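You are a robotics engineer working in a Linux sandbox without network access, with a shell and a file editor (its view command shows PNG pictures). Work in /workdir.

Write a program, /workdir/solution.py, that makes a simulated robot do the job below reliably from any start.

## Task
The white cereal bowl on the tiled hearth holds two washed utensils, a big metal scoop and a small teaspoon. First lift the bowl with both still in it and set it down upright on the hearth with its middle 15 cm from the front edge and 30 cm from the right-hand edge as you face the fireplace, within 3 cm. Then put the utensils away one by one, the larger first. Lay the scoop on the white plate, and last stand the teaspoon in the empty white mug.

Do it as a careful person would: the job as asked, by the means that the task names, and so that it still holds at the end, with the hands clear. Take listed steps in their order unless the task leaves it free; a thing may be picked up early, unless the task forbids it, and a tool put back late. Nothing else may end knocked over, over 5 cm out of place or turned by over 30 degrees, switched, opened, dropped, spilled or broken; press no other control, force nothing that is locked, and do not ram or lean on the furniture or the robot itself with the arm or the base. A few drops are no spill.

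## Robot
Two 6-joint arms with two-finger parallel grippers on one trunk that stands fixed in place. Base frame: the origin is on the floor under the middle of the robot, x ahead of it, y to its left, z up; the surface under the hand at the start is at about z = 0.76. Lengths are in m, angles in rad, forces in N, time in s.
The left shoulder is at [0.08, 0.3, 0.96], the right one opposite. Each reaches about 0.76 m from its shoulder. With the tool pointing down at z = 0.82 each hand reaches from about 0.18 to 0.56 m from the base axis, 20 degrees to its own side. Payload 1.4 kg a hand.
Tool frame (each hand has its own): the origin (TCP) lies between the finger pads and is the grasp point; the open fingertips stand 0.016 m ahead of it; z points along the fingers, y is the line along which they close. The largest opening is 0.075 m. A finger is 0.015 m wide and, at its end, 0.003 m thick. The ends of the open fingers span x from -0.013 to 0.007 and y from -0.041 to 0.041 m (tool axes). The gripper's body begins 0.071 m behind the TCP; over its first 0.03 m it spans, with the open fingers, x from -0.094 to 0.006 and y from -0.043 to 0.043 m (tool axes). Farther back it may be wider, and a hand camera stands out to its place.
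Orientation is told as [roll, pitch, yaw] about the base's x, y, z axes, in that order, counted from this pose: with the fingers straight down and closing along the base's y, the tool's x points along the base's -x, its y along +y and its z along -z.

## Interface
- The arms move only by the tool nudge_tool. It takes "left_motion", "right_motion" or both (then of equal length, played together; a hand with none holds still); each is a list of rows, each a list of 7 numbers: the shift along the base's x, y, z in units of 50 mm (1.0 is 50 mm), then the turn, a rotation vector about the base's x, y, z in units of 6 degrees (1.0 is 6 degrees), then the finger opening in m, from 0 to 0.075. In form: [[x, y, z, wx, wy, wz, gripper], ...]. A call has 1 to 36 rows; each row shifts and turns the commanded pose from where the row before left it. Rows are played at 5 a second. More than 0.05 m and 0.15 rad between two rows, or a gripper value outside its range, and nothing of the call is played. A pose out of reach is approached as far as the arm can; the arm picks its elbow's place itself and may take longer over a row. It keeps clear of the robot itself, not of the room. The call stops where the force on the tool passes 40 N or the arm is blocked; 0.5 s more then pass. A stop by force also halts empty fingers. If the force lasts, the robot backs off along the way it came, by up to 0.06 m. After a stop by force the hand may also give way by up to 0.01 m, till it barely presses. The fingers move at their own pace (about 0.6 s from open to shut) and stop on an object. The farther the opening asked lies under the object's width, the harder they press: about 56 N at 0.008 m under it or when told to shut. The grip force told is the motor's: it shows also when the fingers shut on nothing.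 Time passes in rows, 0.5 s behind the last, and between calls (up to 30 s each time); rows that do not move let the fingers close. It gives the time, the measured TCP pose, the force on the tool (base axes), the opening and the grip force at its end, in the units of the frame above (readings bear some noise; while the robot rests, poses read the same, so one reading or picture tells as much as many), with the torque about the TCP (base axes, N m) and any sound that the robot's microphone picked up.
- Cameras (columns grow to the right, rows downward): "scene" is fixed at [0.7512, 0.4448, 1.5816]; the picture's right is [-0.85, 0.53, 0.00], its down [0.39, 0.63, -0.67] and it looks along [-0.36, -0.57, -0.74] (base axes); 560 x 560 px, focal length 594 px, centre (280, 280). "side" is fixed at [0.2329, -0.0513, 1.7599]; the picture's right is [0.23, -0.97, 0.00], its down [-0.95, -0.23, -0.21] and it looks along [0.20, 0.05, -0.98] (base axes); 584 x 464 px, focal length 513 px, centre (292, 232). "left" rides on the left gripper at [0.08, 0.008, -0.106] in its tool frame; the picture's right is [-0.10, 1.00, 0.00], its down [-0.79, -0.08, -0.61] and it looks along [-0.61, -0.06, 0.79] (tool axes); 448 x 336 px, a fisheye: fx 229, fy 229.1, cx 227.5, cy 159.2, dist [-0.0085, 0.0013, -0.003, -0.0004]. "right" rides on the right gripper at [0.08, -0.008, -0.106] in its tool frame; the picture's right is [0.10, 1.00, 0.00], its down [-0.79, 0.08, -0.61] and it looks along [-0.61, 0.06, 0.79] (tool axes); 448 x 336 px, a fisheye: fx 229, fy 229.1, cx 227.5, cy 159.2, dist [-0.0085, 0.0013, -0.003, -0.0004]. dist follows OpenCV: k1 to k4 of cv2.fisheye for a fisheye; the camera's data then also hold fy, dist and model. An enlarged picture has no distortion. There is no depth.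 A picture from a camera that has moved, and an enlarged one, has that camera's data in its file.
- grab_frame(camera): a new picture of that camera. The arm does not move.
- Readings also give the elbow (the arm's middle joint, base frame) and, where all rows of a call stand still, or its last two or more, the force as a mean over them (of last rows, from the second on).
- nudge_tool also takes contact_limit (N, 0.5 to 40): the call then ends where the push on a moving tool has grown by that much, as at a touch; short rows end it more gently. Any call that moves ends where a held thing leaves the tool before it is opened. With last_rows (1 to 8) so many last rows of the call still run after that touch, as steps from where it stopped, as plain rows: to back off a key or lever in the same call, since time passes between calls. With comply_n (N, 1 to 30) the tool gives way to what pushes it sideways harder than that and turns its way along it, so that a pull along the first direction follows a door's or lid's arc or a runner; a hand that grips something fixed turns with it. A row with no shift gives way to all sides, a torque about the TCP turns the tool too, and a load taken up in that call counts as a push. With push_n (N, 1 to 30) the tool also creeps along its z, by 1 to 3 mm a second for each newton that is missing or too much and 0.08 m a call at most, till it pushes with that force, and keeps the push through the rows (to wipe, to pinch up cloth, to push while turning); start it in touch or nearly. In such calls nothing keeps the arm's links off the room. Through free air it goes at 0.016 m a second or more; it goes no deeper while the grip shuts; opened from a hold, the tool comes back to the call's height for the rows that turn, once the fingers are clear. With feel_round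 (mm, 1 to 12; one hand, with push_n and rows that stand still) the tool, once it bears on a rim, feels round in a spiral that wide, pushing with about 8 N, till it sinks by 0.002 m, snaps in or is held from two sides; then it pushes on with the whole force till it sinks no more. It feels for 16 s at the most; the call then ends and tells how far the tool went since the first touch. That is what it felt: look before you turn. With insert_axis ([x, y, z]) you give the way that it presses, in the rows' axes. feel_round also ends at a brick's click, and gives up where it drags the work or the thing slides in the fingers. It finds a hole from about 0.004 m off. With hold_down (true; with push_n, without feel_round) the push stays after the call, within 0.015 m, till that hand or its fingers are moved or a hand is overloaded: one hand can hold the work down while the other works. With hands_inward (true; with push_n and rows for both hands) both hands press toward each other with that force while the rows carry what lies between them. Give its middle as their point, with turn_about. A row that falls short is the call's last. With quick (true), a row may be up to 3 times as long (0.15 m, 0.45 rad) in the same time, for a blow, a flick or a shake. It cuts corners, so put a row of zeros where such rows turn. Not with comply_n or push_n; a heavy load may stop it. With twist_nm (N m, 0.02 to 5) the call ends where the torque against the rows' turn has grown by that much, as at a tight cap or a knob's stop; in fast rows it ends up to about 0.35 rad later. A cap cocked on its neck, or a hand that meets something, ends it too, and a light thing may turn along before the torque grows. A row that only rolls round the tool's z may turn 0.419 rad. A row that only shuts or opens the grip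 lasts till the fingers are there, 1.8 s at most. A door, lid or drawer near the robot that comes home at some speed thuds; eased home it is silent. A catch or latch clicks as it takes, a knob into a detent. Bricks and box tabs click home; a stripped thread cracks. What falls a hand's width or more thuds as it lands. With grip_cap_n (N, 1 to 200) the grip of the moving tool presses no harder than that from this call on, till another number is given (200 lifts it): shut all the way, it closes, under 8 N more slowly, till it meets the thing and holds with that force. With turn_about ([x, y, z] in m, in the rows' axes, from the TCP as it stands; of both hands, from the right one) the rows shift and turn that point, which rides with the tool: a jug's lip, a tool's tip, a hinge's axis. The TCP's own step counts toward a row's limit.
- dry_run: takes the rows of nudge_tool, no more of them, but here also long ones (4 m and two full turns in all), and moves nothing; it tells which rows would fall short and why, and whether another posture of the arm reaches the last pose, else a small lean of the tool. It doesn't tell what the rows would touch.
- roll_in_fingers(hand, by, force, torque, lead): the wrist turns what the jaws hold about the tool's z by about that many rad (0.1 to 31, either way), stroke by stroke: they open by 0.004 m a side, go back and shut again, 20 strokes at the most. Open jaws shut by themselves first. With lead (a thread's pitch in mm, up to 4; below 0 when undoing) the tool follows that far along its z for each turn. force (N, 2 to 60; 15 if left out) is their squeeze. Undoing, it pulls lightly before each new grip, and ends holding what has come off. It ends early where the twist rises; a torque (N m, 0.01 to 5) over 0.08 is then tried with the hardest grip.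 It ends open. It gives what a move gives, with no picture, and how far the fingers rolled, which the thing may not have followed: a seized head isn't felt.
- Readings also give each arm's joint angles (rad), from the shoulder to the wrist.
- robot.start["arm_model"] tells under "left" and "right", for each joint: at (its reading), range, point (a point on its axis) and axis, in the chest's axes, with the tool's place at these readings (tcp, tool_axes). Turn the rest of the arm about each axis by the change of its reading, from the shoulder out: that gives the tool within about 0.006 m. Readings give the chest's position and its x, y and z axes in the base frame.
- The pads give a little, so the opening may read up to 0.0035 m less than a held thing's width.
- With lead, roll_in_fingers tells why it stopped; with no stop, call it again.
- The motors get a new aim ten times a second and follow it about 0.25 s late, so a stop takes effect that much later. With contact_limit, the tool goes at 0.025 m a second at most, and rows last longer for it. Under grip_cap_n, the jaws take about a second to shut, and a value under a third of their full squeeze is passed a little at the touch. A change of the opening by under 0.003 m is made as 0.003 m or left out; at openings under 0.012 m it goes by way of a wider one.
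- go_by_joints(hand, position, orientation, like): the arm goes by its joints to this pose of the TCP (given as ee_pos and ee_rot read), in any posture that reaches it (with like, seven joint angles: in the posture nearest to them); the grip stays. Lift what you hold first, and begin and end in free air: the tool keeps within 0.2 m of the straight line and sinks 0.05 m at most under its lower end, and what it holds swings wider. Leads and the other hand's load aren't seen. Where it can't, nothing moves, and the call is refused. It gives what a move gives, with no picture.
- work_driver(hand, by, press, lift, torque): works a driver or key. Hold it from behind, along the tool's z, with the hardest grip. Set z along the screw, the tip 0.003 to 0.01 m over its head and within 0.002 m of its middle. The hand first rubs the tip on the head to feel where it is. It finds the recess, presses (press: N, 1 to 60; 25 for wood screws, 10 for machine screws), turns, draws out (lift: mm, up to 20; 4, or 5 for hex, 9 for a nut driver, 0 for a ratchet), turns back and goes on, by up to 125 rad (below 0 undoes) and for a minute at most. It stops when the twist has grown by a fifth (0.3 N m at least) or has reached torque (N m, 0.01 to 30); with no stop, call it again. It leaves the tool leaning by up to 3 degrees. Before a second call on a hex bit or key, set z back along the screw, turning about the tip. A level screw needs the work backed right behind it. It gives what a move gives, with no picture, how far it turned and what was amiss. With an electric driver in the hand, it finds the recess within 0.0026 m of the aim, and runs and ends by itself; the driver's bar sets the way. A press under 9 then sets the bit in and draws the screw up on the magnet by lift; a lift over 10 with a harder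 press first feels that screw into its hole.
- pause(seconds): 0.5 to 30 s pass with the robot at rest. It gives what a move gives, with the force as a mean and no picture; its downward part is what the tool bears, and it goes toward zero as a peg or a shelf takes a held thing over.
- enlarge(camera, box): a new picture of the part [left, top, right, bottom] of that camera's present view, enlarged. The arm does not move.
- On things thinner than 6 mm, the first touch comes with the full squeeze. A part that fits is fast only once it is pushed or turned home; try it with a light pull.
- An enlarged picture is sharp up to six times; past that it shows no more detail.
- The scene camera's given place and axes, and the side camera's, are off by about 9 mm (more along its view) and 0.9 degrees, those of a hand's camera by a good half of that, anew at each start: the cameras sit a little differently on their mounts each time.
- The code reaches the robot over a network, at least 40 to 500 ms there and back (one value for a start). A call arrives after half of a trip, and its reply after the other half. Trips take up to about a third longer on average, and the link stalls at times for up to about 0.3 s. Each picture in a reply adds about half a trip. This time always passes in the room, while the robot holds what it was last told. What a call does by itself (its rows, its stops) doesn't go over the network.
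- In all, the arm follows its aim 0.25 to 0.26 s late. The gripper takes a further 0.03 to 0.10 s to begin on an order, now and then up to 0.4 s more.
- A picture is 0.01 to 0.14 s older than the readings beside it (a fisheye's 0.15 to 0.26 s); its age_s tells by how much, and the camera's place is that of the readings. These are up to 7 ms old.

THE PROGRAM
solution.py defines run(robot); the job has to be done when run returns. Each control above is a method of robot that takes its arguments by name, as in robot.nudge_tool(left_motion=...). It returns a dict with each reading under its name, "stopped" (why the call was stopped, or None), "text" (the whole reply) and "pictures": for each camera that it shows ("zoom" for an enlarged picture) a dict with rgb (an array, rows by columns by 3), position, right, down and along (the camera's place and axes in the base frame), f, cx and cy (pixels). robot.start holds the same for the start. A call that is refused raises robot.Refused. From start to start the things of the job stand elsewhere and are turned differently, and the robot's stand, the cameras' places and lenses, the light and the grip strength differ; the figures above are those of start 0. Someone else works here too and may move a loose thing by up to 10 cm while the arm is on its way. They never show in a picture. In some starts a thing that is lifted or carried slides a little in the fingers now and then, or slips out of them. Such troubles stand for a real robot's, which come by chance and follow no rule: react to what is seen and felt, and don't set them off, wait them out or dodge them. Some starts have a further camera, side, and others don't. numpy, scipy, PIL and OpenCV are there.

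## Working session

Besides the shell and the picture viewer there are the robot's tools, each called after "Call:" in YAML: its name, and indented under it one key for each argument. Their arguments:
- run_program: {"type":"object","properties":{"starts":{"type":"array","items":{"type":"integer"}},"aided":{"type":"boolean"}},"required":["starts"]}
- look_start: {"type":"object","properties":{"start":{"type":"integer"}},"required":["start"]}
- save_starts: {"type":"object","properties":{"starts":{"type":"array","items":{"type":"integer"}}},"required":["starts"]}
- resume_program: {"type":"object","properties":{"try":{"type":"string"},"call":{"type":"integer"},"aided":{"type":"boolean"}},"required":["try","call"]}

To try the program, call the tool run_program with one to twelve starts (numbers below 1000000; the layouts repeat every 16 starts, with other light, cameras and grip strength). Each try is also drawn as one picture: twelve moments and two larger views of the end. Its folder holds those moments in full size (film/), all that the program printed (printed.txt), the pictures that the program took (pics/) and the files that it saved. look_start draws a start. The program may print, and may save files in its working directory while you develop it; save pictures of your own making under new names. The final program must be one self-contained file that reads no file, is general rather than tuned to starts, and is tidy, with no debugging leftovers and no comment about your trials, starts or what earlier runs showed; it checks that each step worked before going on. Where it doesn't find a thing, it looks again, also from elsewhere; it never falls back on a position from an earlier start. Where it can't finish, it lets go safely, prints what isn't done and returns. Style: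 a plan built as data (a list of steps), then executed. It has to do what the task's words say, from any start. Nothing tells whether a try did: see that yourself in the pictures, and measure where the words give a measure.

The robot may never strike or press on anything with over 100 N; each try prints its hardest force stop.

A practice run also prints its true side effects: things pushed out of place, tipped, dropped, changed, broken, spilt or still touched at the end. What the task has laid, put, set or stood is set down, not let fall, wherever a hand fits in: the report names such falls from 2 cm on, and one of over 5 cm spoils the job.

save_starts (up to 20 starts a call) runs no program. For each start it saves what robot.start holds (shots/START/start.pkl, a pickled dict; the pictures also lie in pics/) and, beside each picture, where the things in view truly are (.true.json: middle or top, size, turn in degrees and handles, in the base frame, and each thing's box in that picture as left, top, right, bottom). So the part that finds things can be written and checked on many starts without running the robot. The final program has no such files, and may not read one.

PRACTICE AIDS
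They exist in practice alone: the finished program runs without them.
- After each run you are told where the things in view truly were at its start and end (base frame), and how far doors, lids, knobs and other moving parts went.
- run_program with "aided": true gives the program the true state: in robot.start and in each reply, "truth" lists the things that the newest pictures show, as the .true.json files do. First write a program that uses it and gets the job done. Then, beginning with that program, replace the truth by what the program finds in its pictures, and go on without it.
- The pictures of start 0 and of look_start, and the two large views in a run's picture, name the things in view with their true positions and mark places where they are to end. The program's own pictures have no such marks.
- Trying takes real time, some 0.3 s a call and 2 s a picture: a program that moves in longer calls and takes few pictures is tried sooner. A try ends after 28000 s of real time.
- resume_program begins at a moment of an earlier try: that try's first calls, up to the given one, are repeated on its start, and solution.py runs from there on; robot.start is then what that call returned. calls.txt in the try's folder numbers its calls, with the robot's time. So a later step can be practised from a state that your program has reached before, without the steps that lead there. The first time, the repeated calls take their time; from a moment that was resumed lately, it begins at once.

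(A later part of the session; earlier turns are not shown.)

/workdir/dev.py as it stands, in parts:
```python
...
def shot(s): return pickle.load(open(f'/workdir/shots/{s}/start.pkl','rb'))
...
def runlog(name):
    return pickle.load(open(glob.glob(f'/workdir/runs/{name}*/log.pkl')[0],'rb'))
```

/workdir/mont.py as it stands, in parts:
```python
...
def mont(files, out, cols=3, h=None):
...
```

```bash
cd /workdir && cat src/g_room.py src/h_grasps.py src/i_sight.py
```

```text
# ----------------------------------------------------------------------------- room to move

LEVEL = 0.76
TRUNK = np.array([(-0.15, -0.42, 0), (0.12, 0.42, 0.88)])
SAFE = 0.03


class Room:
    """What is known to stand on the hearth: the job's things, and whatever else as a table of distances."""

    LOW, HIGH, CELL = np.array([0.0, -0.8, LEVEL]), np.array([1.15, 0.8, LEVEL + 0.4]), 0.01

    def __init__(self):
        self.things = {}
        self.clutter = np.ones((2, 2, 2), np.float32)

    def having(self, **things):
        """The same room with things elsewhere, or gone (None)."""
        other = copy.copy(self)
        other.things = {name: at for name, at in {**self.things, **things}.items() if at is not None}
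        return other

    def gaps(self, balls, spare=None, floor=True):
        """Free distance round each ball; spare holds balls of the other arm."""
        points = balls[..., :3]
        gaps = np.linalg.norm(points - np.clip(points, *TRUNK), axis=-1)
        if floor:
            gaps = np.minimum(gaps, points[..., 2] - LEVEL)
        gaps = np.minimum(gaps, table_values(self.clutter, (points - self.LOW) / self.CELL))
        for name, at in self.things.items():
            gaps = np.minimum(gaps, SHAPES[name].distance(at, points))
        if spare is not None:
            gaps = np.minimum(gaps, cKDTree(spare[:, :3]).query(points, distance_upper_bound=0.2)[0] - 0.07)
        return gaps - balls[..., 3]

    def arm_gaps(self, arm, tools, opening, spare=None):
        """Free distance round the arm at these poses; the fingertips may come closer than the rest."""
        balls = arm.balls(tools, opening)
        tips = np.linalg.norm(balls[..., :3] - tools[..., None, :3, 3], axis=-1) < opening / 2 + 0.015
        return (self.gaps(balls, spare) + 0.005 * tips)[..., :-len(UPPER_ARM_BALLS)].min(-1)

    def load_gaps(self, tools, load, floor=True):
        """Free distance round the things that a hand carries (name: pose in the tool frame)."""
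        gaps = np.ones(tools.shape[:-2])
        for name, held in load.items():
            balls = SHAPES[name].balls
            middles = carry(tools @ held, balls[:, :3])
            cover = np.concatenate([middles, 0 * middles[..., :1] + balls[:, 3:]], -1)
            gaps = np.minimum(gaps, self.gaps(cover, floor=floor).min(-1))
        return gaps


def safest(paths, gaps, costs):
    """The path that best keeps its distance, wherever its ends allow that; None if all come too close."""
    steps = np.linalg.norm(np.diff(paths[..., :3, 3], axis=1), axis=-1)
    run = np.concatenate([0 * steps[:, :1], np.cumsum(steps, 1)], 1)
    wanted = np.minimum(gaps[:, :1] + 0.15 * run, gaps[:, -1:] + 0.15 * (run[:, -1:] - run))
    lack = (np.minimum(wanted, SAFE) - gaps).max(1)
    blocked = (np.minimum(wanted - 0.006, SAFE / 2) - gaps).max(1) > 0
    total = np.where(blocked, np.inf, costs + 60 * np.maximum(lack, 0))
    return paths[total.argmin()] if np.isfinite(total.min()) else None


def free_route(arm, room, start, end, load, spare):
    """A path on which the joints run evenly from start to end, with a detour if need be."""
    first, last = arm.link.joints(arm.reading_for(np.array([start, end])))[0]
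    share = np.linspace(0, 1, 31)[:, None]
    rng = np.random.default_rng(0)
    for size in (0.25, 0.5, 0.9):
        detours = size * rng.normal(size=(60, 2, 1, 6)) * rng.uniform(0, 1, (60, 1, 1, 1)) * [0.5, 1, 1, 1, 1, 0.7]
        detours[:12] = 0
        detours[:12, 0, 0, 1] = -size * np.linspace(0, 1.5, 12)
        joints = (first + share * (last - first) + detours[:, 0] * np.sin(np.pi * share) ** 0.8
                  + 0.4 * detours[:, 1] * np.sin(2 * np.pi * share))
        low, high = np.minimum.reduce([arm.link.low + 0.08, first, last]), np.maximum.reduce([arm.link.high - 0.08, first, last])
        reads = arm.link.tool(np.clip(joints, low, high))
        paths = arm.truly(reads)
        gaps = np.minimum(room.arm_gaps(arm, paths, arm.opening, spare), room.load_gaps(paths, load))
        astray = np.abs(arm.link.joints(reads)[0] - np.clip(joints, low, high)).max((1, 2)) > 0.05
        path = safest(paths, gaps, np.where(astray, np.inf, np.linalg.norm(detours, axis=(1, 3))[:, 0]))
        if path is not None:
            return path
    return None


def level_route(arm, room, start, end, load, spare):
    """A path that turns the tool about the vertical only, as low and straight as the room allows."""
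    middle = load["bowl"][:3, 3]
    a, b = start @ pose(np.eye(3), middle), end @ pose(np.eye(3), middle)
    share = np.linspace(0, 1, 31)[:, None]
    travel = np.clip((share - 0.1) / 0.8, 0, 1)
    rise = np.clip(np.minimum(share, 1 - share) / 0.2, 0, 1)
    bow = np.sin(np.pi * travel)
    detours = combinations([0, 0.025, 0.05, 0.075, 0.1], [-0.12, -0.06, 0, 0.06], [-0.12, -0.06, 0, 0.06, 0.12],
                           [-0.6, 0, 0.6])
    up, x, y, spin = detours.T[..., None, None]
    step = step_between(a, b)
    ways = [step, np.r_[step[:3], step[3:] - 2 * np.pi * unit(step[3:])]][:1 + (abs(step[5]) > 2.2)]
    paths = np.concatenate([
        nudged(a, travel * way + rise * up * np.eye(6)[2] + bow * (x * np.eye(6)[0] + y * np.eye(6)[1]
                                                                   + spin * np.eye(6)[5]))
        for way in ways]) @ pose(np.eye(3), -middle)
    costs = np.tile(8 * detours[:, 0] + 2 * np.hypot(*detours[:, 1:3].T) + 0.3 * np.abs(detours[:, 3]), len(ways))
    margins = arm.margin(paths)
    smooth = np.abs(np.diff(arm.link.joints(paths)[0], axis=1)).max((1, 2)) < 0.5
    ok = smooth & (margins.min(1) > min(0.05, margins[0, 0] - 0.03, margins[0, -1] - 0.03))
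    if not ok.any():
        return None
    paths = paths[ok]
    gaps = np.minimum(room.arm_gaps(arm, paths, 0.01, spare), room.load_gaps(paths, load, floor=False))
    return safest(paths, gaps, costs[ok])

# ----------------------------------------------------------------------------- ways to hold things and put them down

BOWL_RADIUS, BOWL_HEIGHT, WALL_SLOPE = 0.0735, 0.068, 21 * DEG
GOAL = np.array([0.15, 0.30, 0])  # from the front edge, from the right-hand edge
STANDOFF = 0.06
ROOMY = 0.08  # least distance of a joint from its limit


def frames(y, z, place):
    return pose(np.stack([np.cross(y, z), y, z], -1), place)


def rim_grasps():
    """Pinches on the bowl's wall, all round the rim, more or less slanted along it; and their costs."""
    around, slant, flip = combinations(np.arange(0, 360, 10) * DEG, np.arange(-80, 81, 10) * DEG, [1, -1]).T
    normal = heading(around) * np.cos(WALL_SLOPE) - UP * np.sin(WALL_SLOPE)
    down = -heading(around) * np.sin(WALL_SLOPE) - UP * np.cos(WALL_SLOPE)
    along = np.einsum("nij,nj->ni", turn(normal * slant[:, None]), down)
    place = heading(around) * BOWL_RADIUS + UP * BOWL_HEIGHT + 0.011 * down
    return frames(normal * flip[:, None], along, place) @ pose(np.eye(3), (0.005, 0, 0)), slant ** 2


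def handle_grasps(stations, leans, rolls, depth):
    """Pinches across a handle that runs along x: leaning along it, rolled round it; and their costs."""
    x, lean, roll, flip = combinations(stations, np.array(leans) * DEG, np.array(rolls) * DEG, [1, -1]).T
    axes = turn(roll[:, None] * [1, 0, 0]) @ turn(lean[:, None] * [0, 1, 0])
    place = x[:, None] * [1, 0, 0] + depth * axes[:, :, 2]
    costs = 0.3 * lean ** 2 + 20 * np.abs(x - stations[0])
    return frames(axes[:, :, 1] * flip[:, None], -axes[:, :, 2], place), costs, roll


def scoop_grasps():
    grasps, costs, roll = handle_grasps([0.045, 0.055, 0.065], range(-60, 71, 10), range(-180, 180, 15), 0.0)
    return grasps, costs + 0.2 * np.minimum(np.abs(roll), 1.5)


def spoon_grasps():
    rolls = [r + side for side in (0, 180) for r in range(-45, 46, 15)]
    grasps, costs, roll = handle_grasps([-0.045, -0.035, -0.053], range(-70, 71, 10), rolls, 0.0)
    return grasps, costs + 2 * np.sin(roll) ** 2


def bowl_places(room, hearth):
    spins = np.arange(-180, 180, 15) * DEG
    return hearth @ pose(turn(spins[:, None] * UP), GOAL), np.zeros(len(spins))


def rested(poses, name, support, at):
    """The poses moved up or down till the thing just touches its support."""
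    points = carry(poses, SHAPES[name].surface[::7])
    radii = np.linalg.norm(points[..., :2] - at[:2, 3], axis=-1)
    radius, height = np.array(support).T
    ground = np.interp(radii, radius, height + 0.002, right=0) + at[2, 3]
    return shifted(poses, (ground - points[..., 2]).max(-1)[:, None] * UP)


def scoop_places(room, hearth):
    """The scoop, hollow up, over the middle of the plate."""
    plate = room.things["plate"]
    spin, dip, out = combinations(np.arange(0, 360, 15) * DEG, [0, -6 * DEG, -14 * DEG], [0.045, 0.03]).T
    poses = pose(turn(spin[:, None] * UP) @ turn(dip[:, None] * [0, 1, 0]), plate[:3, 3] + heading(spin) * out[:, None])
    return rested(poses, "scoop", PLATE_PROFILE, plate), 8 * dip ** 2 + 10 * (0.045 - out)


def spoon_places(room, hearth):
    """The teaspoon standing on its tip in the mug, upright or leaning toward the rim."""
    mug = room.things["mug"]
    spin, lean, toward = combinations(np.arange(0, 360, 15) * DEG, [0, 14 * DEG], np.arange(0, 360, 60) * DEG).T
    keep = (lean > 0) | (toward == 0)
    spin, lean, toward = spin[keep], lean[keep], toward[keep]
    axes = turn(heading(toward) * lean[:, None]) @ turn(spin[:, None] * UP) @ turn(np.array([0, np.pi / 2, 0]))
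    return pose(axes, mug[:3, 3] + 0.046 * UP - axes[:, :, 0] * 0.033), 2 * lean


@dataclass
class Errand:
    """How one thing is taken and where it goes."""
    thing: str
    grasps: tuple  # poses of the tool in the thing's frame, and their costs
    places: Callable  # gives poses for the thing, and their costs
    opening: float  # of the fingers, coming and going
    rise: float  # straight up after the grasp
    descent: float  # straight down at the place
    riders: tuple = ()


BOWL = Errand("bowl", rim_grasps(), bowl_places, 0.04, 0.03, 0.03, riders=("scoop", "spoon"))
SCOOP = Errand("scoop", scoop_grasps(), scoop_places, 0.045, 0.05, 0.04)
SPOON = Errand("spoon", spoon_grasps(), spoon_places, 0.03, 0.05, 0.105)


def backed_off(tools, distance):
    """The poses drawn back, half way between straight up and along the fingers."""
    return shifted(tools, unit(UP - tools[..., :3, 2]) * distance)


def handling_costs(arm, room, errand, tools, lift):
    """How awkward it is to have the hand at these poses, to draw it back and to lift it; inf where it can't be."""
    flat = tools.reshape(-1, 4, 4)
    costs = np.full(len(flat), np.inf)
    margins = arm.link.joints(flat)[1]
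    left = np.flatnonzero((margins > -0.8) & (flat[:, 2, 2] < 0.35))
    margins, gaps = np.ones(len(flat)), np.ones(len(flat))
    checks = [(0, 0), (0, lift), (STANDOFF, 0), (0.015, 0), (0.035, 0), (0, lift / 2)]
    for back, up in checks[:3]:
        margins[left] = np.minimum(margins[left], arm.margin(shifted(backed_off(flat[left], back), up * UP)))
        left = left[margins[left] > ROOMY]
    for back, up in checks:
        if len(left):
            way = shifted(backed_off(flat[left], back), up * UP)
            around = room.having(**dict.fromkeys((errand.thing,) + errand.riders)) if up else room
            gaps[left] = np.minimum(gaps[left], around.arm_gaps(arm, way, errand.opening))
            left = left[gaps[left] > 0.004]
    costs[left] = (3 * np.maximum(0.3 - margins[left], 0) + 80 * np.maximum(0.014 - gaps[left], 0))
    return costs.reshape(tools.shape[:-2])


@dataclass
class Way:
    """One way to run an errand."""
    cost: float
    arm: Arm
    grasp: np.ndarray
    place: np.ndarray


def best_ways(arm, room, errand, grasps, grasp_costs, places, place_costs, each=False):
    """The cheapest pairs of a grasp and a place, cheapest first; with each, the cheapest pair for each place."""
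    without = room.having(**dict.fromkeys((errand.thing,) + errand.riders))
    before, _ = arm.link.joints(room.things[errand.thing] @ grasps)
    tools = places[:, None] @ grasps
    after, margins = arm.link.joints(tools)
    bounds = grasp_costs + place_costs[:, None] + 0.06 * np.abs(after - before).sum(-1)
    bounds[margins < -0.8] = np.inf
    costs = np.full(bounds.shape, np.inf)
    while True:
        bounds[bounds >= (costs.min(1, keepdims=True) if each else costs.min() + 0.15)] = np.inf
        batch = np.argsort(bounds, axis=None)[:min(600, np.isfinite(bounds).sum())]
        if not len(batch):
            break
        batch = np.unravel_index(batch, bounds.shape)
        costs[batch] = bounds[batch] + handling_costs(arm, without, errand, tools[batch], errand.descent)
        bounds[batch] = np.inf
    pairs = zip(range(len(costs)), costs.argmin(1)) if each else \
        zip(*np.unravel_index(np.argsort(costs, axis=None)[:12], costs.shape))
    return [Way(costs[p, g], arm, grasps[g], places[p]) for p, g in pairs if np.isfinite(costs[p, g])]


def all_ways(arms, room, errand, places, each=False):
    """Ways to take a thing from where it is to one of the places, with either arm, cheapest first."""
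    grasps, grasp_costs = errand.grasps
    tools, ways = room.things[errand.thing] @ grasps, []
    for arm in arms:
        costs = grasp_costs + 1.5 * (1 + tools[:, 2, 2]) ** 2 + handling_costs(arm, room, errand, tools, errand.rise)
        ok = np.isfinite(costs)
        if ok.any():
            ways += best_ways(arm, room, errand, grasps[ok], costs[ok], *places, each=each)
    return sorted(ways, key=lambda way: way.cost)


def after_errand(room, errand, place):
    """The room once the thing is at place, and what rides in it too."""
    move = place @ inverse(room.things[errand.thing])
    return room.having(**{name: move @ room.things[name] for name in (errand.thing,) + errand.riders
                          if name in room.things})

# ----------------------------------------------------------------------------- cameras on the tiles

def same_tiles(tiles, other):
    """The frame on the joints of tiles that lies nearest to other."""
    relative = inverse(tiles) @ other
    quarters = np.round(np.arctan2(relative[1, 0], relative[0, 0]) / (np.pi / 2))
    return tiles @ pose(turn(quarters * np.pi / 2 * UP), np.round(relative[:3, 3] / TILE) * TILE)


class Sight:
    """Takes pictures and finds each camera's true pose from the joints between the tiles."""

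    def __init__(self, robot, arms):
        self.robot, self.arms = robot, arms
        self.fixed, self.tiles = {}, None

    def anchor(self):
        """Lay out the tiles where the fixed cameras, on the mean, see them. False if none of them does."""
        found = {}
        for name in self.robot.start["pictures"].keys() - self.arms.keys():
            view = View(self.robot.grab_frame(camera=name)["pictures"][name])
            tiles = guess_tiles(view, np.array([0.55, 0, LEVEL]))
            at, count, _ = fit_to_tiles(view, tiles, view.told, (0.02, 0.03))
            if count > 50:
                found[name] = tiles, at
        if not found:
            return False
        first = found[min(found)][0]
        self.tiles = nudged(first, np.mean([step_between(first, same_tiles(t, first)) for t, _ in found.values()], 0))
        self.fixed = {name: same_tiles(self.tiles, t) @ inverse(t) @ at for name, (t, at) in sorted(found.items())}
        return True

    def _place_hand(self, view, arm):
        """Find a hand's camera on the tiles and teach the arm; where that fails, go by the arm."""
        expected, doubt = arm.camera, arm.doubt()
        spread = (0.004 + 0.25 * doubt, 0.012 + doubt + 0.01 * bool(arm.load))
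        starts = [expected]
        if doubt > 0.012:
            pivot = carry(expected, 0.13 * UP[None])[0]
            starts += list(search_tiles(view, self.tiles, expected, pivot, min(2.5 * doubt, 8.4 * DEG)))
        fits = [fit_to_tiles(view, self.tiles, start, spread) for start in starts]
        fits = [fit for fit in fits if fit[1] >= (30 if doubt > 0.012 else 20)
                and np.all(np.abs(step_between(expected, fit[0])) < 3 * np.repeat(spread, 3))]
        view.placed = bool(fits)
        if fits:
            at, _, information = max(fits, key=lambda fit: fit[1])
            arm.learn(at, information)
        view.pose = at if fits else arm.camera

    def _mask(self, view, own):
        """Mark what the arms hide."""
        pixels = np.stack(np.meshgrid(*(np.arange(0, n, 4.0) + 1.5 for n in view.size)), -1)
        rays = view.rays(pixels)
        balls = np.concatenate([arm.balls(arm.tool, arm.width) for arm in self.arms.values()])
        if own in self.arms:
            arm = self.arms[own]
            balls = balls[np.linalg.norm(balls[:, :3] - view.place, axis=1) > balls[:, 3] + 0.03]
        offsets = balls[:, :3] - view.place
        sines = (balls[:, 3] + (0.001 if own in self.arms else 0.004)) / np.linalg.norm(offsets, axis=1)
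        covered = (rays @ unit(offsets).T > np.sqrt(np.maximum(1 - sines ** 2, 0))).any(-1)
        view.hidden = cv2.resize(covered.astype(np.float32), None, fx=4, fy=4)[:view.size[1], :view.size[0]]

    def view(self, camera):
        view = View(self.robot.grab_frame(camera=camera)["pictures"][camera])
        view.camera = camera
        if camera in self.fixed:
            view.pose = self.fixed[camera]
        else:
            self._place_hand(view, self.arms[camera])
        self._mask(view, camera)
        return view

    def zoom(self, view, middle, radius):
        """A sharper picture of a ball-shaped part of the room, or None if the view doesn't show it."""
        pixel = view.pixels(middle)
        half = max(radius * view.detail(middle), view.size[0] / 12)
        if not view.inside(pixel, 5):
            return None
        half = min(half, view.size.min() / 2 - 1)
        pixel = np.clip(pixel, half, view.size - half)
        box = [int(value) for value in np.r_[pixel - half, pixel + half]]
        near = View(self.robot.enlarge(camera=view.camera, box=box)["pictures"]["zoom"])
        near.camera, near.pose = view.camera, view.pose @ inverse(view.told) @ near.told
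        self._mask(near, view.camera)
        return near
```

```bash
cd /workdir && cat dev.py dbg.py exp4_body.py t_plan.py mont.py
```

```text
import pickle, json, glob, numpy as np, cv2, os
def shot(s): return pickle.load(open(f'/workdir/shots/{s}/start.pkl','rb'))
def truth(s):
    T={}
    for f in glob.glob(f'/workdir/shots/{s}/pics/000_*.true.json'):
        for t in json.load(open(f))['things']: T[t['name']]=t
    return T
def hearth_true(T):
    t=T['hearth front strip']; a=np.radians(t['yaw']+90)
    u=np.array([np.cos(a),np.sin(a)]); v=np.array([-u[1],u[0]])
    o=np.array(t['top'][:2])-0.145*u-0.95*v
    return o,a
def loadpic(path):
    path=path[:-4] if path.endswith('.png') else path
    d=json.load(open(path+'.json'))
    for k in ('position','right','down','along','dist'):
        if k in d: d[k]=np.array(d[k])
    d['rgb']=cv2.imread(path+'.png')[...,::-1].copy()
    return d
def proj(p,X):
    c=(X-p['position'])@np.array([p['right'],p['down'],p['along']]).T
    if 'dist' in p:
        r=np.hypot(c[...,0],c[...,1])+1e-12; th=np.arctan2(r,c[...,2]); k=p['dist']
        td=th*(1+k[0]*th**2+k[1]*th**4+k[2]*th**6+k[3]*th**8)
        return np.stack([p['cx']+p['f']*td*c[...,0]/r,p['cy']+p['fy']*td*c[...,1]/r],-1)
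    z=np.maximum(c[...,2],1e-3)
    return np.stack([p['cx']+p['f']*c[...,0]/z,p['cy']+p['f']*c[...,1]/z],-1)

def true_tiles(s):
    import core as C
    o,a=hearth_true(truth(s)); H=C.pose(C.turn(a*C.UP),[o[0],o[1],0.76]); return H@C.pose(np.eye(3),[0.1125,0.1055,0])
def loc_fixed(pic,G):
    import core as C
    v=C.View(pic); g=C.guess_tiles(v,np.array([0.55,0,0.76]))
    P,n,I=C.fit_to_tiles(v,g,v.told,(0.02,0.03))
    rel=C.inverse(G)@g; a=np.round(np.arctan2(rel[1,0],rel[0,0])/(np.pi/2))*np.pi/2
    T=G@C.pose(C.turn(a*C.UP),np.round(rel[:3,3]/C.TILE)*C.TILE)
    v.pose=T@C.inverse(g)@P; return v
def loc_hand(pic,G):
    import core as C
    v=C.View(pic); piv=v.place+0.13*v.told[:3,2]
    c=[C.fit_to_tiles(v,G,p,(0.015,0.05)) for p in C.search_tiles(v,G,v.told,piv,8.4*C.DEG)]
    P,n,I=max(c,key=lambda x:x[1]*(np.linalg.norm(x[0][:3,3]-v.told[:3,3])<0.05)); v.pose=P; v.n=n; return v
def zoom_of(z,v):
    import core as C
    w=C.View(z); w.pose=v.pose@C.inverse(v.told)@w.told; return w
def upright(v,X,half,size=600):
    """virtual upright camera aimed at X"""
    import core as C
    z=C.unit(X-v.place); x=C.unit(np.cross(z,C.UP)); y=np.cross(z,x)
    f=size/2*np.linalg.norm(X-v.place)/half
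    pic=dict(rgb=np.zeros((size,size,3)),right=x,down=y,along=z,position=v.place,f=f,cx=size/2,cy=size/2)
    w=C.View(pic); g=np.stack(np.meshgrid(np.arange(size),np.arange(size)),-1).astype(float)
    px=v.pixels(w.place+w.rays(g)); pic['rgb']=C.lookup(v.rgb,px)*v.inside(px,0)[...,None]
    return C.View(pic)
def bgr(v,g=0.7): return np.clip(255*(v.rgb[...,::-1]/255.)**g,0,255).astype(np.uint8).copy()
def dots(im,v,X,col=(0,255,0),r=1):
    for p in v.pixels(np.asarray(X).reshape(-1,3)):
        if np.all(np.abs(p)<5000): cv2.circle(im,(int(round(p[0]*8)),int(round(p[1]*8))),int(r*8),col,-1,cv2.LINE_AA,3)
def ticks(im,step=50):
    for x in range(0,im.shape[1],step):
        for y in range(0,im.shape[0],step):
            cv2.drawMarker(im,(x,y),(255,255,0),0,5,1)
            if x==0: cv2.putText(im,str(y),(3,y+4),0,0.35,(255,255,0),1)
            if y==0: cv2.putText(im,str(x),(x-8,12),0,0.35,(255,255,0),1)
def revive(d):
    import core as C
    pic=dict(rgb=d['rgb'],right=d['pose'][:3,0],down=d['pose'][:3,1],along=d['pose'][:3,2],position=d['pose'][:3,3],f=d['focal'][0],fy=d['focal'][1],cx=d['centre'][0]+0.5,cy=d['centre'][1]+0.5)
    if d['fisheye'] is not None: pic.update(model='fisheye',dist=d['fisheye'])
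    v=C.View(pic); v.hidden=d['hidden'].astype(np.float32); v.camera=d['camera']; v.placed=d.get('placed'); return v
def runlog(name):
    return pickle.load(open(glob.glob(f'/workdir/runs/{name}*/log.pkl')[0],'rb'))
import pickle, time as _time
class Tap:
    """dev only: records calls"""
    def __init__(s,robot):
        s.r=robot; s.start=robot.start; s.truth={}; s.log=[]; s.n=0; s.f=open('log.txt','w'); s.last=robot.start; s._t(robot.start); s.Refused=robot.Refused
    def _t(s,r):
        for t in r.get('truth') or []: s.truth[t['name']]=t
    def __getattr__(s,name):
        def call(**k):
            r=getattr(s.r,name)(**k); s.n+=1; s._t(r)
            if 'left_ee_pos' in r: s.last=r
            if r.get('stopped'): s.say('STOP',r['stopped'])
            if 'sound' in r.get('text','').lower() or 'heard' in r.get('text','').lower(): s.say('SOUND',[l for l in r['text'].split('\n') if 'sound' in l.lower() or 'heard' in l.lower()])
            return r
        return call
    def say(s,*a):
        with np.printoptions(precision=3,suppress=True,linewidth=200): print(f"[{s.n} t={s.last.get('time',0):.0f}]",*a,file=s.f,flush=True)
    def keep(s,tag,views,**k):
        s.log.append(dict(tag=tag,n=s.n,truth=dict(s.truth),views=[dict(rgb=v.rgb.astype(np.uint8),pose=v.pose,focal=v.focal,centre=v.centre,fisheye=v.fisheye,hidden=v.hidden>0.5,camera=v.camera,placed=getattr(v,'placed',None)) for v in views if v is not None],**k))
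    def close(s): pickle.dump(s.log,open('log.pkl','wb'))
_play=Arm.play
def _logged_play(self,aims,**o):
    before=self.read; stop=_play(self,aims,**o); r=self.robot.last
    self.robot.log.append(dict(tag='play',n=self.robot.n,side=self.side,aims=aims,before=before,read=self.read,tool=self.tool,q=r[self.side+'_joint angles'],force=r[self.side+'_contact_force'],load=dict(self.load),bearing=self.bearing,width=self.width,stop=stop,truth=dict(self.robot.truth)))
    return stop
Arm.play=_logged_play
SC=np.array(%r); SP=pose(turn(-np.pi/2*UP),[0,-0.001,0.064])
def true_room(T,tiles):
    t=T['hearth front strip']; a=np.radians(t['yaw']+90); o=np.r_[t['top'][:2],0.76]-0.145*heading(a)-0.95*heading(a+np.pi/2)
    H=pose(turn(a*UP),o); G=H@pose(np.eye(3),[0.1125,0.1055,0]); W=same_tiles(tiles,G)@inverse(G); H=W@H; room=Room()
    B0=W@pose(turn(a*UP),np.r_[T['cereal bowl']['centre'][:2],0.76]); my=T['mug']['yaw']*DEG
    room.things=dict(bowl=B0,scoop=B0@SC,spoon=B0@SP,mug=W@pose(turn(my*UP),np.r_[T['mug']['centre'][:2],0.76]-0.0185*heading(my)),plate=W@pose(np.eye(3),np.r_[T['side plate']['centre'][:2],0.76]))
    hc=lambda u,v:carry(H,np.array([[u,v,0]]))[0,:2]
    cyl=[(hc(0.36,0.25),0.04,0.852),(carry(B0,np.array([[-0.02,-0.14,0]]))[0,:2],0.021,0.848),(hc(0.465,1.087),0.12,0.889),(hc(0.611,0.832),0.032,0.89)]
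    X=np.stack(np.meshgrid(*[np.arange(l,h+1e-6,Room.CELL) for l,h in zip(Room.LOW,Room.HIGH)],indexing='ij'),-1)
    room.clutter=np.min([np.hypot(np.maximum(np.linalg.norm(X[...,:2]-c,axis=-1)-r,0),np.maximum(X[...,2]-top,0)) for c,r,top in cyl],0).astype(np.float32)
    return room,H,W
NAMES=dict(bowl='cereal bowl',scoop='popcorn scoop',spoon='teaspoon',mug='mug',plate='side plate')
def run(robot):
    robot=Tap(robot)
    try: work(robot)
    finally: robot.close()
def work(robot):
    say=robot.say
    arms={k:Arm(robot,k) for k in('left','right')}; S=Sight(robot,arms); S.anchor()
    room,H,W=true_room(robot.truth,S.tiles); state={'room':room}
    def other(arm): return arms['left' if arm.side=='right' else 'right']
    def travel(arm,T,route=free_route,pace=BRISK):
        o=other(arm); r=state['room'].having(**dict.fromkeys(arm.load))
        p=route(arm,r,arm.tool,T,arm.load,o.balls(o.tool,WIDE))
        if p is None: raise RuntimeError('no route')
        return arm.follow(p,pace)
    def park(arm):
        sg=1 if arm.side=='left' else -1
        travel(arm,tool_pose(arm.link.base*[1,1,0]+0.32*heading(sg*0.9)+0.98*UP,sg*0.9,0.3))
    def tr(n):
        t=robot.truth[NAMES[n]]; return n,carry(W,np.array([t['centre']]))[0],t['yaw'],t['tilt'],t['foot_top_z']
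    full={}
    def look(tag,arm,aim,radius=0.14,wide=False):
        vs=[]
        for c in S.fixed:
            if wide or c not in full: full[c]=S.view(c); vs.append(full[c])
            vs.append(S.zoom(full[c],aim,radius))
        if arm:
            before=arm.tool; vs.append(S.view(arm.side)); say('  placed',vs[-1].placed,'jump',step_between(before,arm.tool)*1000)
        robot.keep(tag,vs,W=W,H=H,things=dict(state['room'].things),tool=arm.tool if arm else None,load=dict(arm.load) if arm else None,width=arm.width if arm else None,balls=[a.balls(a.tool,a.width) for a in arms.values()])
        say(tag,*[x for n in('bowl','scoop','spoon') for x in tr(n)[1:4]])
    def sync():
        room=state['room']; new={}
        for n in('bowl','scoop','spoon','plate','mug'):
            _,c,yaw,tilt,_=tr(n); P=room.things[n]
            if n in('scoop','spoon'):
                d=wrapped(yaw*DEG+np.arctan2(W[1,0],W[0,0])-np.arctan2(P[1,0],P[0,0])); P=pose(turn(d*UP)@P[:3,:3],P[:3,3])
                X=SHAPES[n].surface; m=carry(P,((X.min(0)+X.max(0))/2)[None])[0]; P=shifted(P,(c-m)*[1,1,n=='spoon'])
            elif n=='mug': P=pose(turn(yaw*DEG*UP),np.r_[c[:2],0.76]-0.0185*heading(yaw*DEG))
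            else: P=pose(P[:3,:3],np.r_[c[:2],0.76])
            if np.linalg.norm(P[:3,3]-room.things[n][:3,3])>0.012: say('MOVED',n,P[:3,3]-room.things[n][:3,3])
            new[n]=P
        state['room']=room.having(**new); return state['room']
    for arm in arms.values():
        sg=1 if arm.side=='left' else -1; vs=[S.view(arm.side)]
        arm.follow(line(arm.tool,tool_pose([0.42,sg*0.3,0.97],0,0.15)),BRISK)
        for p in [([0.5,sg*0.17,1.0],-sg*0.5,0.6,0.8),([0.52,sg*0.3,1.0],sg*0.3,0.6,-0.8)]:
            travel(arm,tool_pose(*p)); b=arm.tool; vs.append(S.view(arm.side))
        arm.fingers=finger_shift(vs,arm.mount,arm.width); say('fingers',step_between(np.eye(4),arm.fingers)*1000)
        robot.keep('survey '+arm.side,vs,W=W,H=H); park(arm)
    look('start',None,room.things['bowl'][:3,3]+0.06*UP,wide=True)
    todo=[BOWL,SCOOP,SPOON]; turns=0
    while todo:
        errand=todo.pop(0); room=sync(); name=errand.thing
        ways=all_ways(arms.values(),room,errand,errand.places(room,H),each=errand is BOWL)
        if not ways: say('no way',name); return
        way=ways[0]
        if errand is BOWL:
            best=np.inf
            for w in ways:
                if w.cost+1>best: break
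                r1=after_errand(room,BOWL,w.place); a=all_ways(arms.values(),r1,SCOOP,scoop_places(r1,H))
                if not a: continue
                r2=after_errand(r1,SCOOP,a[0].place); b=all_ways(arms.values(),r2,SPOON,spoon_places(r2,H))
                if b and w.cost+a[0].cost+b[0].cost<best: best=w.cost+a[0].cost+b[0].cost; way=w
            if best==np.inf and turns<2: turns+=1; todo.insert(0,BOWL)
        arm=way.arm; T=room.things[name]@way.grasp; say('WAY',name,arm.side,round(way.cost,2),T[:3,2],way.grasp[:3,3],arm.link.joints(T)[0])
        arm.opening=errand.opening
        travel(arm,backed_off(T,STANDOFF))
        look('before '+name,arm,carry(room.things[name],SHAPES[name].surface).mean(0))
        room=sync(); T2=room.things[name]@way.grasp
        if np.linalg.norm(T2[:3,3]-T[:3,3])>0.015: todo.insert(0,errand); continue
        T=T2
        arm.reach(backed_off(T,STANDOFF-0.02),within=0.004); arm.reach(T,within=0.002); say('miss',step_between(arm.tool,T)*1000)
        b=arm.tool; arm.set_fingers(*np.arange(0.028,-0.001,-0.004).clip(0)); say('width',arm.width,'pulled',step_between(b,arm.tool)*1000,*tr(name)[1:4])
        if arm.width<0.001: say('EMPTY'); look('empty '+name,arm,T[:3,3]); return
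        arm.load={n:inverse(arm.tool)@room.things[n] for n in (name,)+errand.riders}; arm.bearing=True
        U=shifted(arm.tool,errand.rise*UP); stop=arm.follow(line(arm.tool,U),GENTLE); say('lift miss',step_between(arm.tool,U)*1000,arm.width,*tr(name)[1:4])
        look('lifted '+name,arm,carry(arm.tool@arm.load[name],SHAPES[name].surface).mean(0))
        P=way.place@inverse(arm.load[name]); V=shifted(P,errand.descent*UP)
        if not stop: stop=travel(arm,V,level_route,STEADY) if errand is BOWL else travel(arm,V,pace=(0.025,0.08))
        say('carried miss',step_between(arm.tool,V)*1000,arm.width)
        look('over '+name,arm,carry(arm.tool@arm.load[name],SHAPES[name].surface).mean(0),wide=errand is not BOWL)
        if stop or arm.width<0.001: say('LOST'); look('lost',arm,tr(name)[1],wide=True); return
        arm.reach(shifted(P,0.8*errand.descent*UP),within=0.004)
        arm.reach(shifted(P,0.002*UP),within=0.003); say('miss',step_between(arm.tool,P)*1000,arm.width,*tr(name)[1:4])
        arm.bearing=False; arm.follow(line(arm.tool,P),GENTLE); say('set',step_between(arm.tool,P)*1000,robot.last[arm.side+'_contact_force'],*tr(name)[1:4])
        arm.set_fingers(arm.width+0.004,arm.width+0.008,errand.opening); arm.load={}; state['room']=after_errand(room,errand,way.place)
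        arm.follow(line(arm.tool,backed_off(P,STANDOFF)),STEADY)
        park(arm)
        look('after '+name,None,carry(way.place,SHAPES[name].surface).mean(0))
from dev import *; from core import *; import time,sys
np.set_printoptions(precision=2,suppress=True,linewidth=170)
TS,_=pickle.load(open('scoopfit.pkl','rb'))
SC=inverse(pose(np.eye(3),[0.604,-0.02,0.76]))@TS
SP=pose(turn(-np.pi/2*UP),[0,-0.001,0.064])
def true_room(T,W=np.eye(4)):
    o,a=hearth_true(T); H=W@pose(turn(a*UP),np.r_[o,0.76]); room=Room()
    B0=W@pose(turn(a*UP),np.r_[T['cereal bowl']['centre'][:2],0.76]); my=T['mug']['yaw']*DEG
    room.things=dict(bowl=B0,scoop=B0@SC,spoon=B0@SP,mug=W@pose(turn(my*UP),np.r_[T['mug']['centre'][:2],0.76]-0.0185*heading(my)),plate=W@pose(np.eye(3),np.r_[T['side plate']['centre'][:2],0.76]))
    hc=lambda u,v:carry(H,np.array([[u,v,0]]))[0,:2]
    cyl=[(hc(0.36,0.25),0.04,0.852),(carry(B0,np.array([[-0.02,-0.14,0]]))[0,:2],0.021,0.848),(hc(0.465,1.087),0.12,0.889),(hc(0.611,0.832),0.032,0.89)]
    X=np.stack(np.meshgrid(*[np.arange(l,h+1e-6,Room.CELL) for l,h in zip(Room.LOW,Room.HIGH)],indexing='ij'),-1)
    room.clutter=np.min([np.hypot(np.maximum(np.linalg.norm(X[...,:2]-c,axis=-1)-r,0),np.maximum(X[...,2]-top,0)) for c,r,top in cyl],0).astype(np.float32)
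    return room,H
class Rb: pass
def desc(w,room,e):
    T=room.things[e.thing]@w.grasp; P=w.place@w.grasp
    return f"{w.arm.side[0]} {w.cost:.2f} z{T[:3,2]}->{P[:3,2]} at{w.grasp[:3,3]*100}"
if __name__=='__main__':
  for s in map(int,sys.argv[1:]):
    rb=Rb(); rb.start=shot(s); arms=[Arm(rb,k) for k in('left','right')]; room,H=true_room(truth(s)); t=time.time()
    ways=all_ways(arms,room,BOWL,bowl_places(room,H),each=True); print('==',s,len(ways),round(time.time()-t,1)); best=(np.inf,)
    seen={}
    for w in ways:
        if w.cost+0.5>best[0]: break
        key=w.place.tobytes()
        if key in seen: continue
        seen[key]=1
        r1=after_errand(room,BOWL,w.place); a=all_ways(arms,r1,SCOOP,scoop_places(r1,H))
        if not a: continue
        r2=after_errand(r1,SCOOP,a[0].place); b=all_ways(arms,r2,SPOON,spoon_places(r2,H))
        if not b: continue
        tot=w.cost+a[0].cost+b[0].cost
        if tot<best[0]: best=(tot,w,a[0],b[0],r1,r2)
    print('  time',round(time.time()-t,1),'yaws',len(seen))
    if len(best)>1:
        _,w,a,b,r1,r2=best; print('  bowl',desc(w,room,BOWL),'spin',round(step_between(room.things['bowl'],w.place)[5]/DEG)); print('  scoop',desc(a,r1,SCOOP)); print('  spoon',desc(b,r2,SPOON))
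    elif ways: print('  bowl only',desc(ways[0],room,BOWL))
import sys, cv2, numpy as np
def mont(files, out, cols=3, h=None):
    ims=[cv2.imread(f) if isinstance(f,str) else f for f in files]
    if h: ims=[cv2.resize(i,(int(i.shape[1]*h/i.shape[0]),h),interpolation=cv2.INTER_AREA if h<i.shape[0] else cv2.INTER_CUBIC) for i in ims]
    H=max(i.shape[0] for i in ims); W=max(i.shape[1] for i in ims)
    rows=(len(ims)+cols-1)//cols
    M=np.zeros((rows*H,min(cols,len(ims))*W,3),np.uint8)
    for k,i in enumerate(ims):
        M[k//cols*H:k//cols*H+i.shape[0],k%cols*W:k%cols*W+i.shape[1]]=i
        if isinstance(files[k],str): cv2.putText(M,files[k].split('/')[-1][:-4],(k%cols*W+3,k//cols*H+14),0,0.45,(0,255,255),1)
    cv2.imwrite(out,M)
if __name__=='__main__':
    mont(sys.argv[4:], sys.argv[1], int(sys.argv[2]), int(sys.argv[3]) or None)
```

```bash
cd /workdir && ls runs && ls runs/010_start0* 2>/dev/null | head; ls runs/010_start17*; cat > t_list.py <<'E'
from dev import *; import sys
L=runlog(sys.argv[1])
for e in L:
    if e['tag']!='play': print(e['tag'],e['n'],[(v['camera'],v['rgb'].shape[:2],round(v['focal'][0]),v.get('placed')) for v in e['views']])
print(json.dumps(L[-1]['truth'],indent=0)[:100]); 
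for k,t in L[0]['truth'].items(): print(k,{a:b for a,b in t.items() if a!='name'})
E
python t_list.py 010_start20; python -c "
from dev import *
import glob
for s in range(32): print(s, sorted(shot(s)['pictures']), end='; ')
"
```

```text
003_start2
004_start0
004_start2
004_start5
004_start8
005_start5
006_start5
007_start0
007_start9
008_start9
009_start9
010_start17
010_start18
010_start19
010_start20
010_start22
010_start24
010_start25
010_start26
011_start17
012_start22
calls.txt
film
film.png
log.pkl
log.txt
pics
printed.txt
solution.py
survey left 8 [('left', (336, 448), 229, True), ('left', (336, 448), 229, True), ('left', (336, 448), 229, True)]
survey right 15 [('right', (336, 448), 229, True), ('right', (336, 448), 229, True), ('right', (336, 448), 229, True)]
start 20 [('scene', (560, 560), 580, None), ('scene', (560, 560), 2068, None), ('side', (464, 584), 590, None), ('side', (464, 584), 1836, None)]
before bowl 24 [('scene', (560, 560), 2108, None), ('side', (464, 584), 1874, None), ('left', (336, 448), 229, True)]
lifted bowl 35 [('scene', (560, 560), 2095, None), ('side', (464, 584), 1848, None), ('left', (336, 448), 229, True)]
over bowl 40 [('scene', (560, 560), 1576, None), ('side', (464, 584), 1926, None), ('left', (336, 448), 229, True)]
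after bowl 48 [('scene', (560, 560), 1640, None), ('side', (464, 584), 1982, None)]
before scoop 52 [('scene', (560, 560), 1546, None), ('side', (464, 584), 1913, None), ('left', (336, 448), 229, False)]
lifted scoop 62 [('scene', (560, 560), 1496, None), ('side', (464, 584), 1861, None), ('left', (336, 448), 229, False)]
over scoop 68 [('scene', (560, 560), 580, None), ('scene', (560, 560), 2517, None), ('side', (464, 584), 590, None), ('side', (464, 584), 1836, None), ('left', (336, 448), 229, True)]
after scoop 77 [('scene', (560, 560), 2577, None), ('side', (464, 584), 1913, None)]
before spoon 81 [('scene', (560, 560), 1584, None), ('side', (464, 584), 1926, None), ('right', (336, 448), 229, True)]
lifted spoon 91 [('scene', (560, 560), 1524, None), ('side', (464, 584), 1861, None), ('right', (336, 448), 229, True)]
over spoon 97 [('scene', (560, 560), 580, None), ('scene', (560, 560), 2042, None), ('side', (464, 584), 590, None), ('side', (464, 584), 1619, None), ('right', (336, 448), 229, False)]
after spoon 107 [('scene', (560, 560), 2164, None), ('side', (464, 584), 1812, None)]
{
"cereal bowl": {
"name": "cereal bowl",
"centre": [
0.495,
-0.197,
0.794
],
"size": [
0.15,
0.148,
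cereal bowl {'centre': [0.71, 0.137, 0.794], 'size': [0.15, 0.148, 0.068], 'yaw': -90.0, 'tilt': 0, 'foot_top_z': [0.76, 0.828]}
hearth front strip {'top': [0.495, 0.45, 0.76], 'size': [1.76, 0.25], 'yaw': -90.0}
popcorn scoop {'centre': [0.735, 0.133, 0.841], 'size': [0.219, 0.075, 0.041], 'yaw': -77.0, 'tilt': 21, 'foot_top_z': [0.797, 0.885], 'handles': [[0.752, 0.07, 0.838]]}
side plate {'centre': [0.533, 0.449, 0.77], 'size': [0.2, 0.197, 0.02], 'yaw': -124.0, 'tilt': 0, 'foot_top_z': [0.76, 0.78]}
teaspoon {'centre': [0.71, 0.136, 0.824], 'size': [0.14, 0.029, 0.014], 'yaw': -90.0, 'tilt': 0, 'foot_top_z': [0.817, 0.832], 'handles': [[0.71, 0.155, 0.824]]}
mug {'centre': [0.469, 0.233, 0.807], 'size': [0.116, 0.078, 0.095], 'yaw': 94.0, 'tilt': 0, 'foot_top_z': [0.76, 0.855], 'handles': [[0.465, 0.286, 0.815]]}
tumbler {'centre': [0.71, -0.25, 0.806], 'size': [0.08, 0.078, 0.092], 'yaw': -90.0, 'tilt': 0, 'foot_top_z': [0.76, 0.852]}
salt shaker {'centre': [0.69, -0.003, 0.804], 'size': [0.042, 0.042, 0.088], 'yaw': -90.0, 'tilt': 0, 'foot_top_z': [0.76, 0.848]}
0 ['left', 'right', 'scene', 'side']; 1 ['left', 'right', 'scene', 'side']; 2 ['left', 'right', 'scene', 'side']; 3 ['left', 'right', 'scene', 'side']; 4 ['left', 'right', 'scene', 'side']; 5 ['left', 'right', 'scene', 'side']; 6 ['left', 'right', 'scene', 'side']; 7 ['left', 'right', 'scene', 'side']; 8 ['left', 'right', 'scene', 'side']; 9 ['left', 'right', 'scene', 'side']; 10 ['left', 'right', 'scene', 'side']; 11 ['left', 'right', 'scene', 'side']; 12 ['left', 'right', 'scene', 'side']; 13 ['left', 'right', 'scene', 'side']; 14 ['left', 'right', 'scene', 'side']; 15 ['left', 'right', 'scene', 'side']; 16 ['left', 'right', 'scene', 'side']; 17 ['left', 'right', 'scene', 'side']; 18 ['left', 'right', 'scene',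 'side']; 19 ['left', 'right', 'scene', 'side']; 20 ['left', 'right', 'scene', 'side']; 21 ['left', 'right', 'scene', 'side']; 22 ['left', 'right', 'scene', 'side']; 23 ['left', 'right', 'scene', 'side']; 24 ['left', 'right', 'scene', 'side']; 25 ['left', 'right', 'scene', 'side']; 26 ['left', 'right', 'scene', 'side']; 27 ['left', 'right', 'scene', 'side']; 28 ['left', 'right', 'scene', 'side']; 29 ['left', 'right', 'scene', 'side']; 30 ['left', 'right', 'scene', 'side']; 31 ['left', 'right', 'scene', 'side']; 
```

View /workdir/start0/pics/000_scene.png

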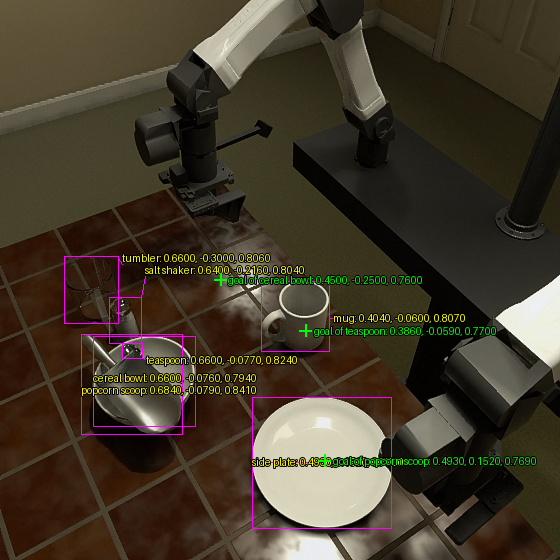

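```bash
cd /workdir && cat > t_show.py <<'E'
from dev import *; import sys; from mont import mont
L=runlog(sys.argv[1]); tags=sys.argv[3:]
ims=[]
for e in L:
    if e['tag']!='play' and (not tags or any(e['tag'].startswith(t) for t in tags)):
        for d in e['views']:
            im=np.clip(255*(d['rgb'][...,::-1]/255.)**0.7,0,255).astype(np.uint8).copy()
            im=cv2.resize(im,(int(im.shape[1]*330/im.shape[0]),330),interpolation=cv2.INTER_AREA)[:,:440]
            cv2.putText(im,e['tag']+' '+d['camera'],(3,14),0,0.45,(0,255,255),1); ims.append(im)
mont(ims,'v/a.png',int(sys.argv[2]))
E
python t_show.py 010_start20 4 survey start "before bowl" "lifted bowl"
```

```text
(no output)
```

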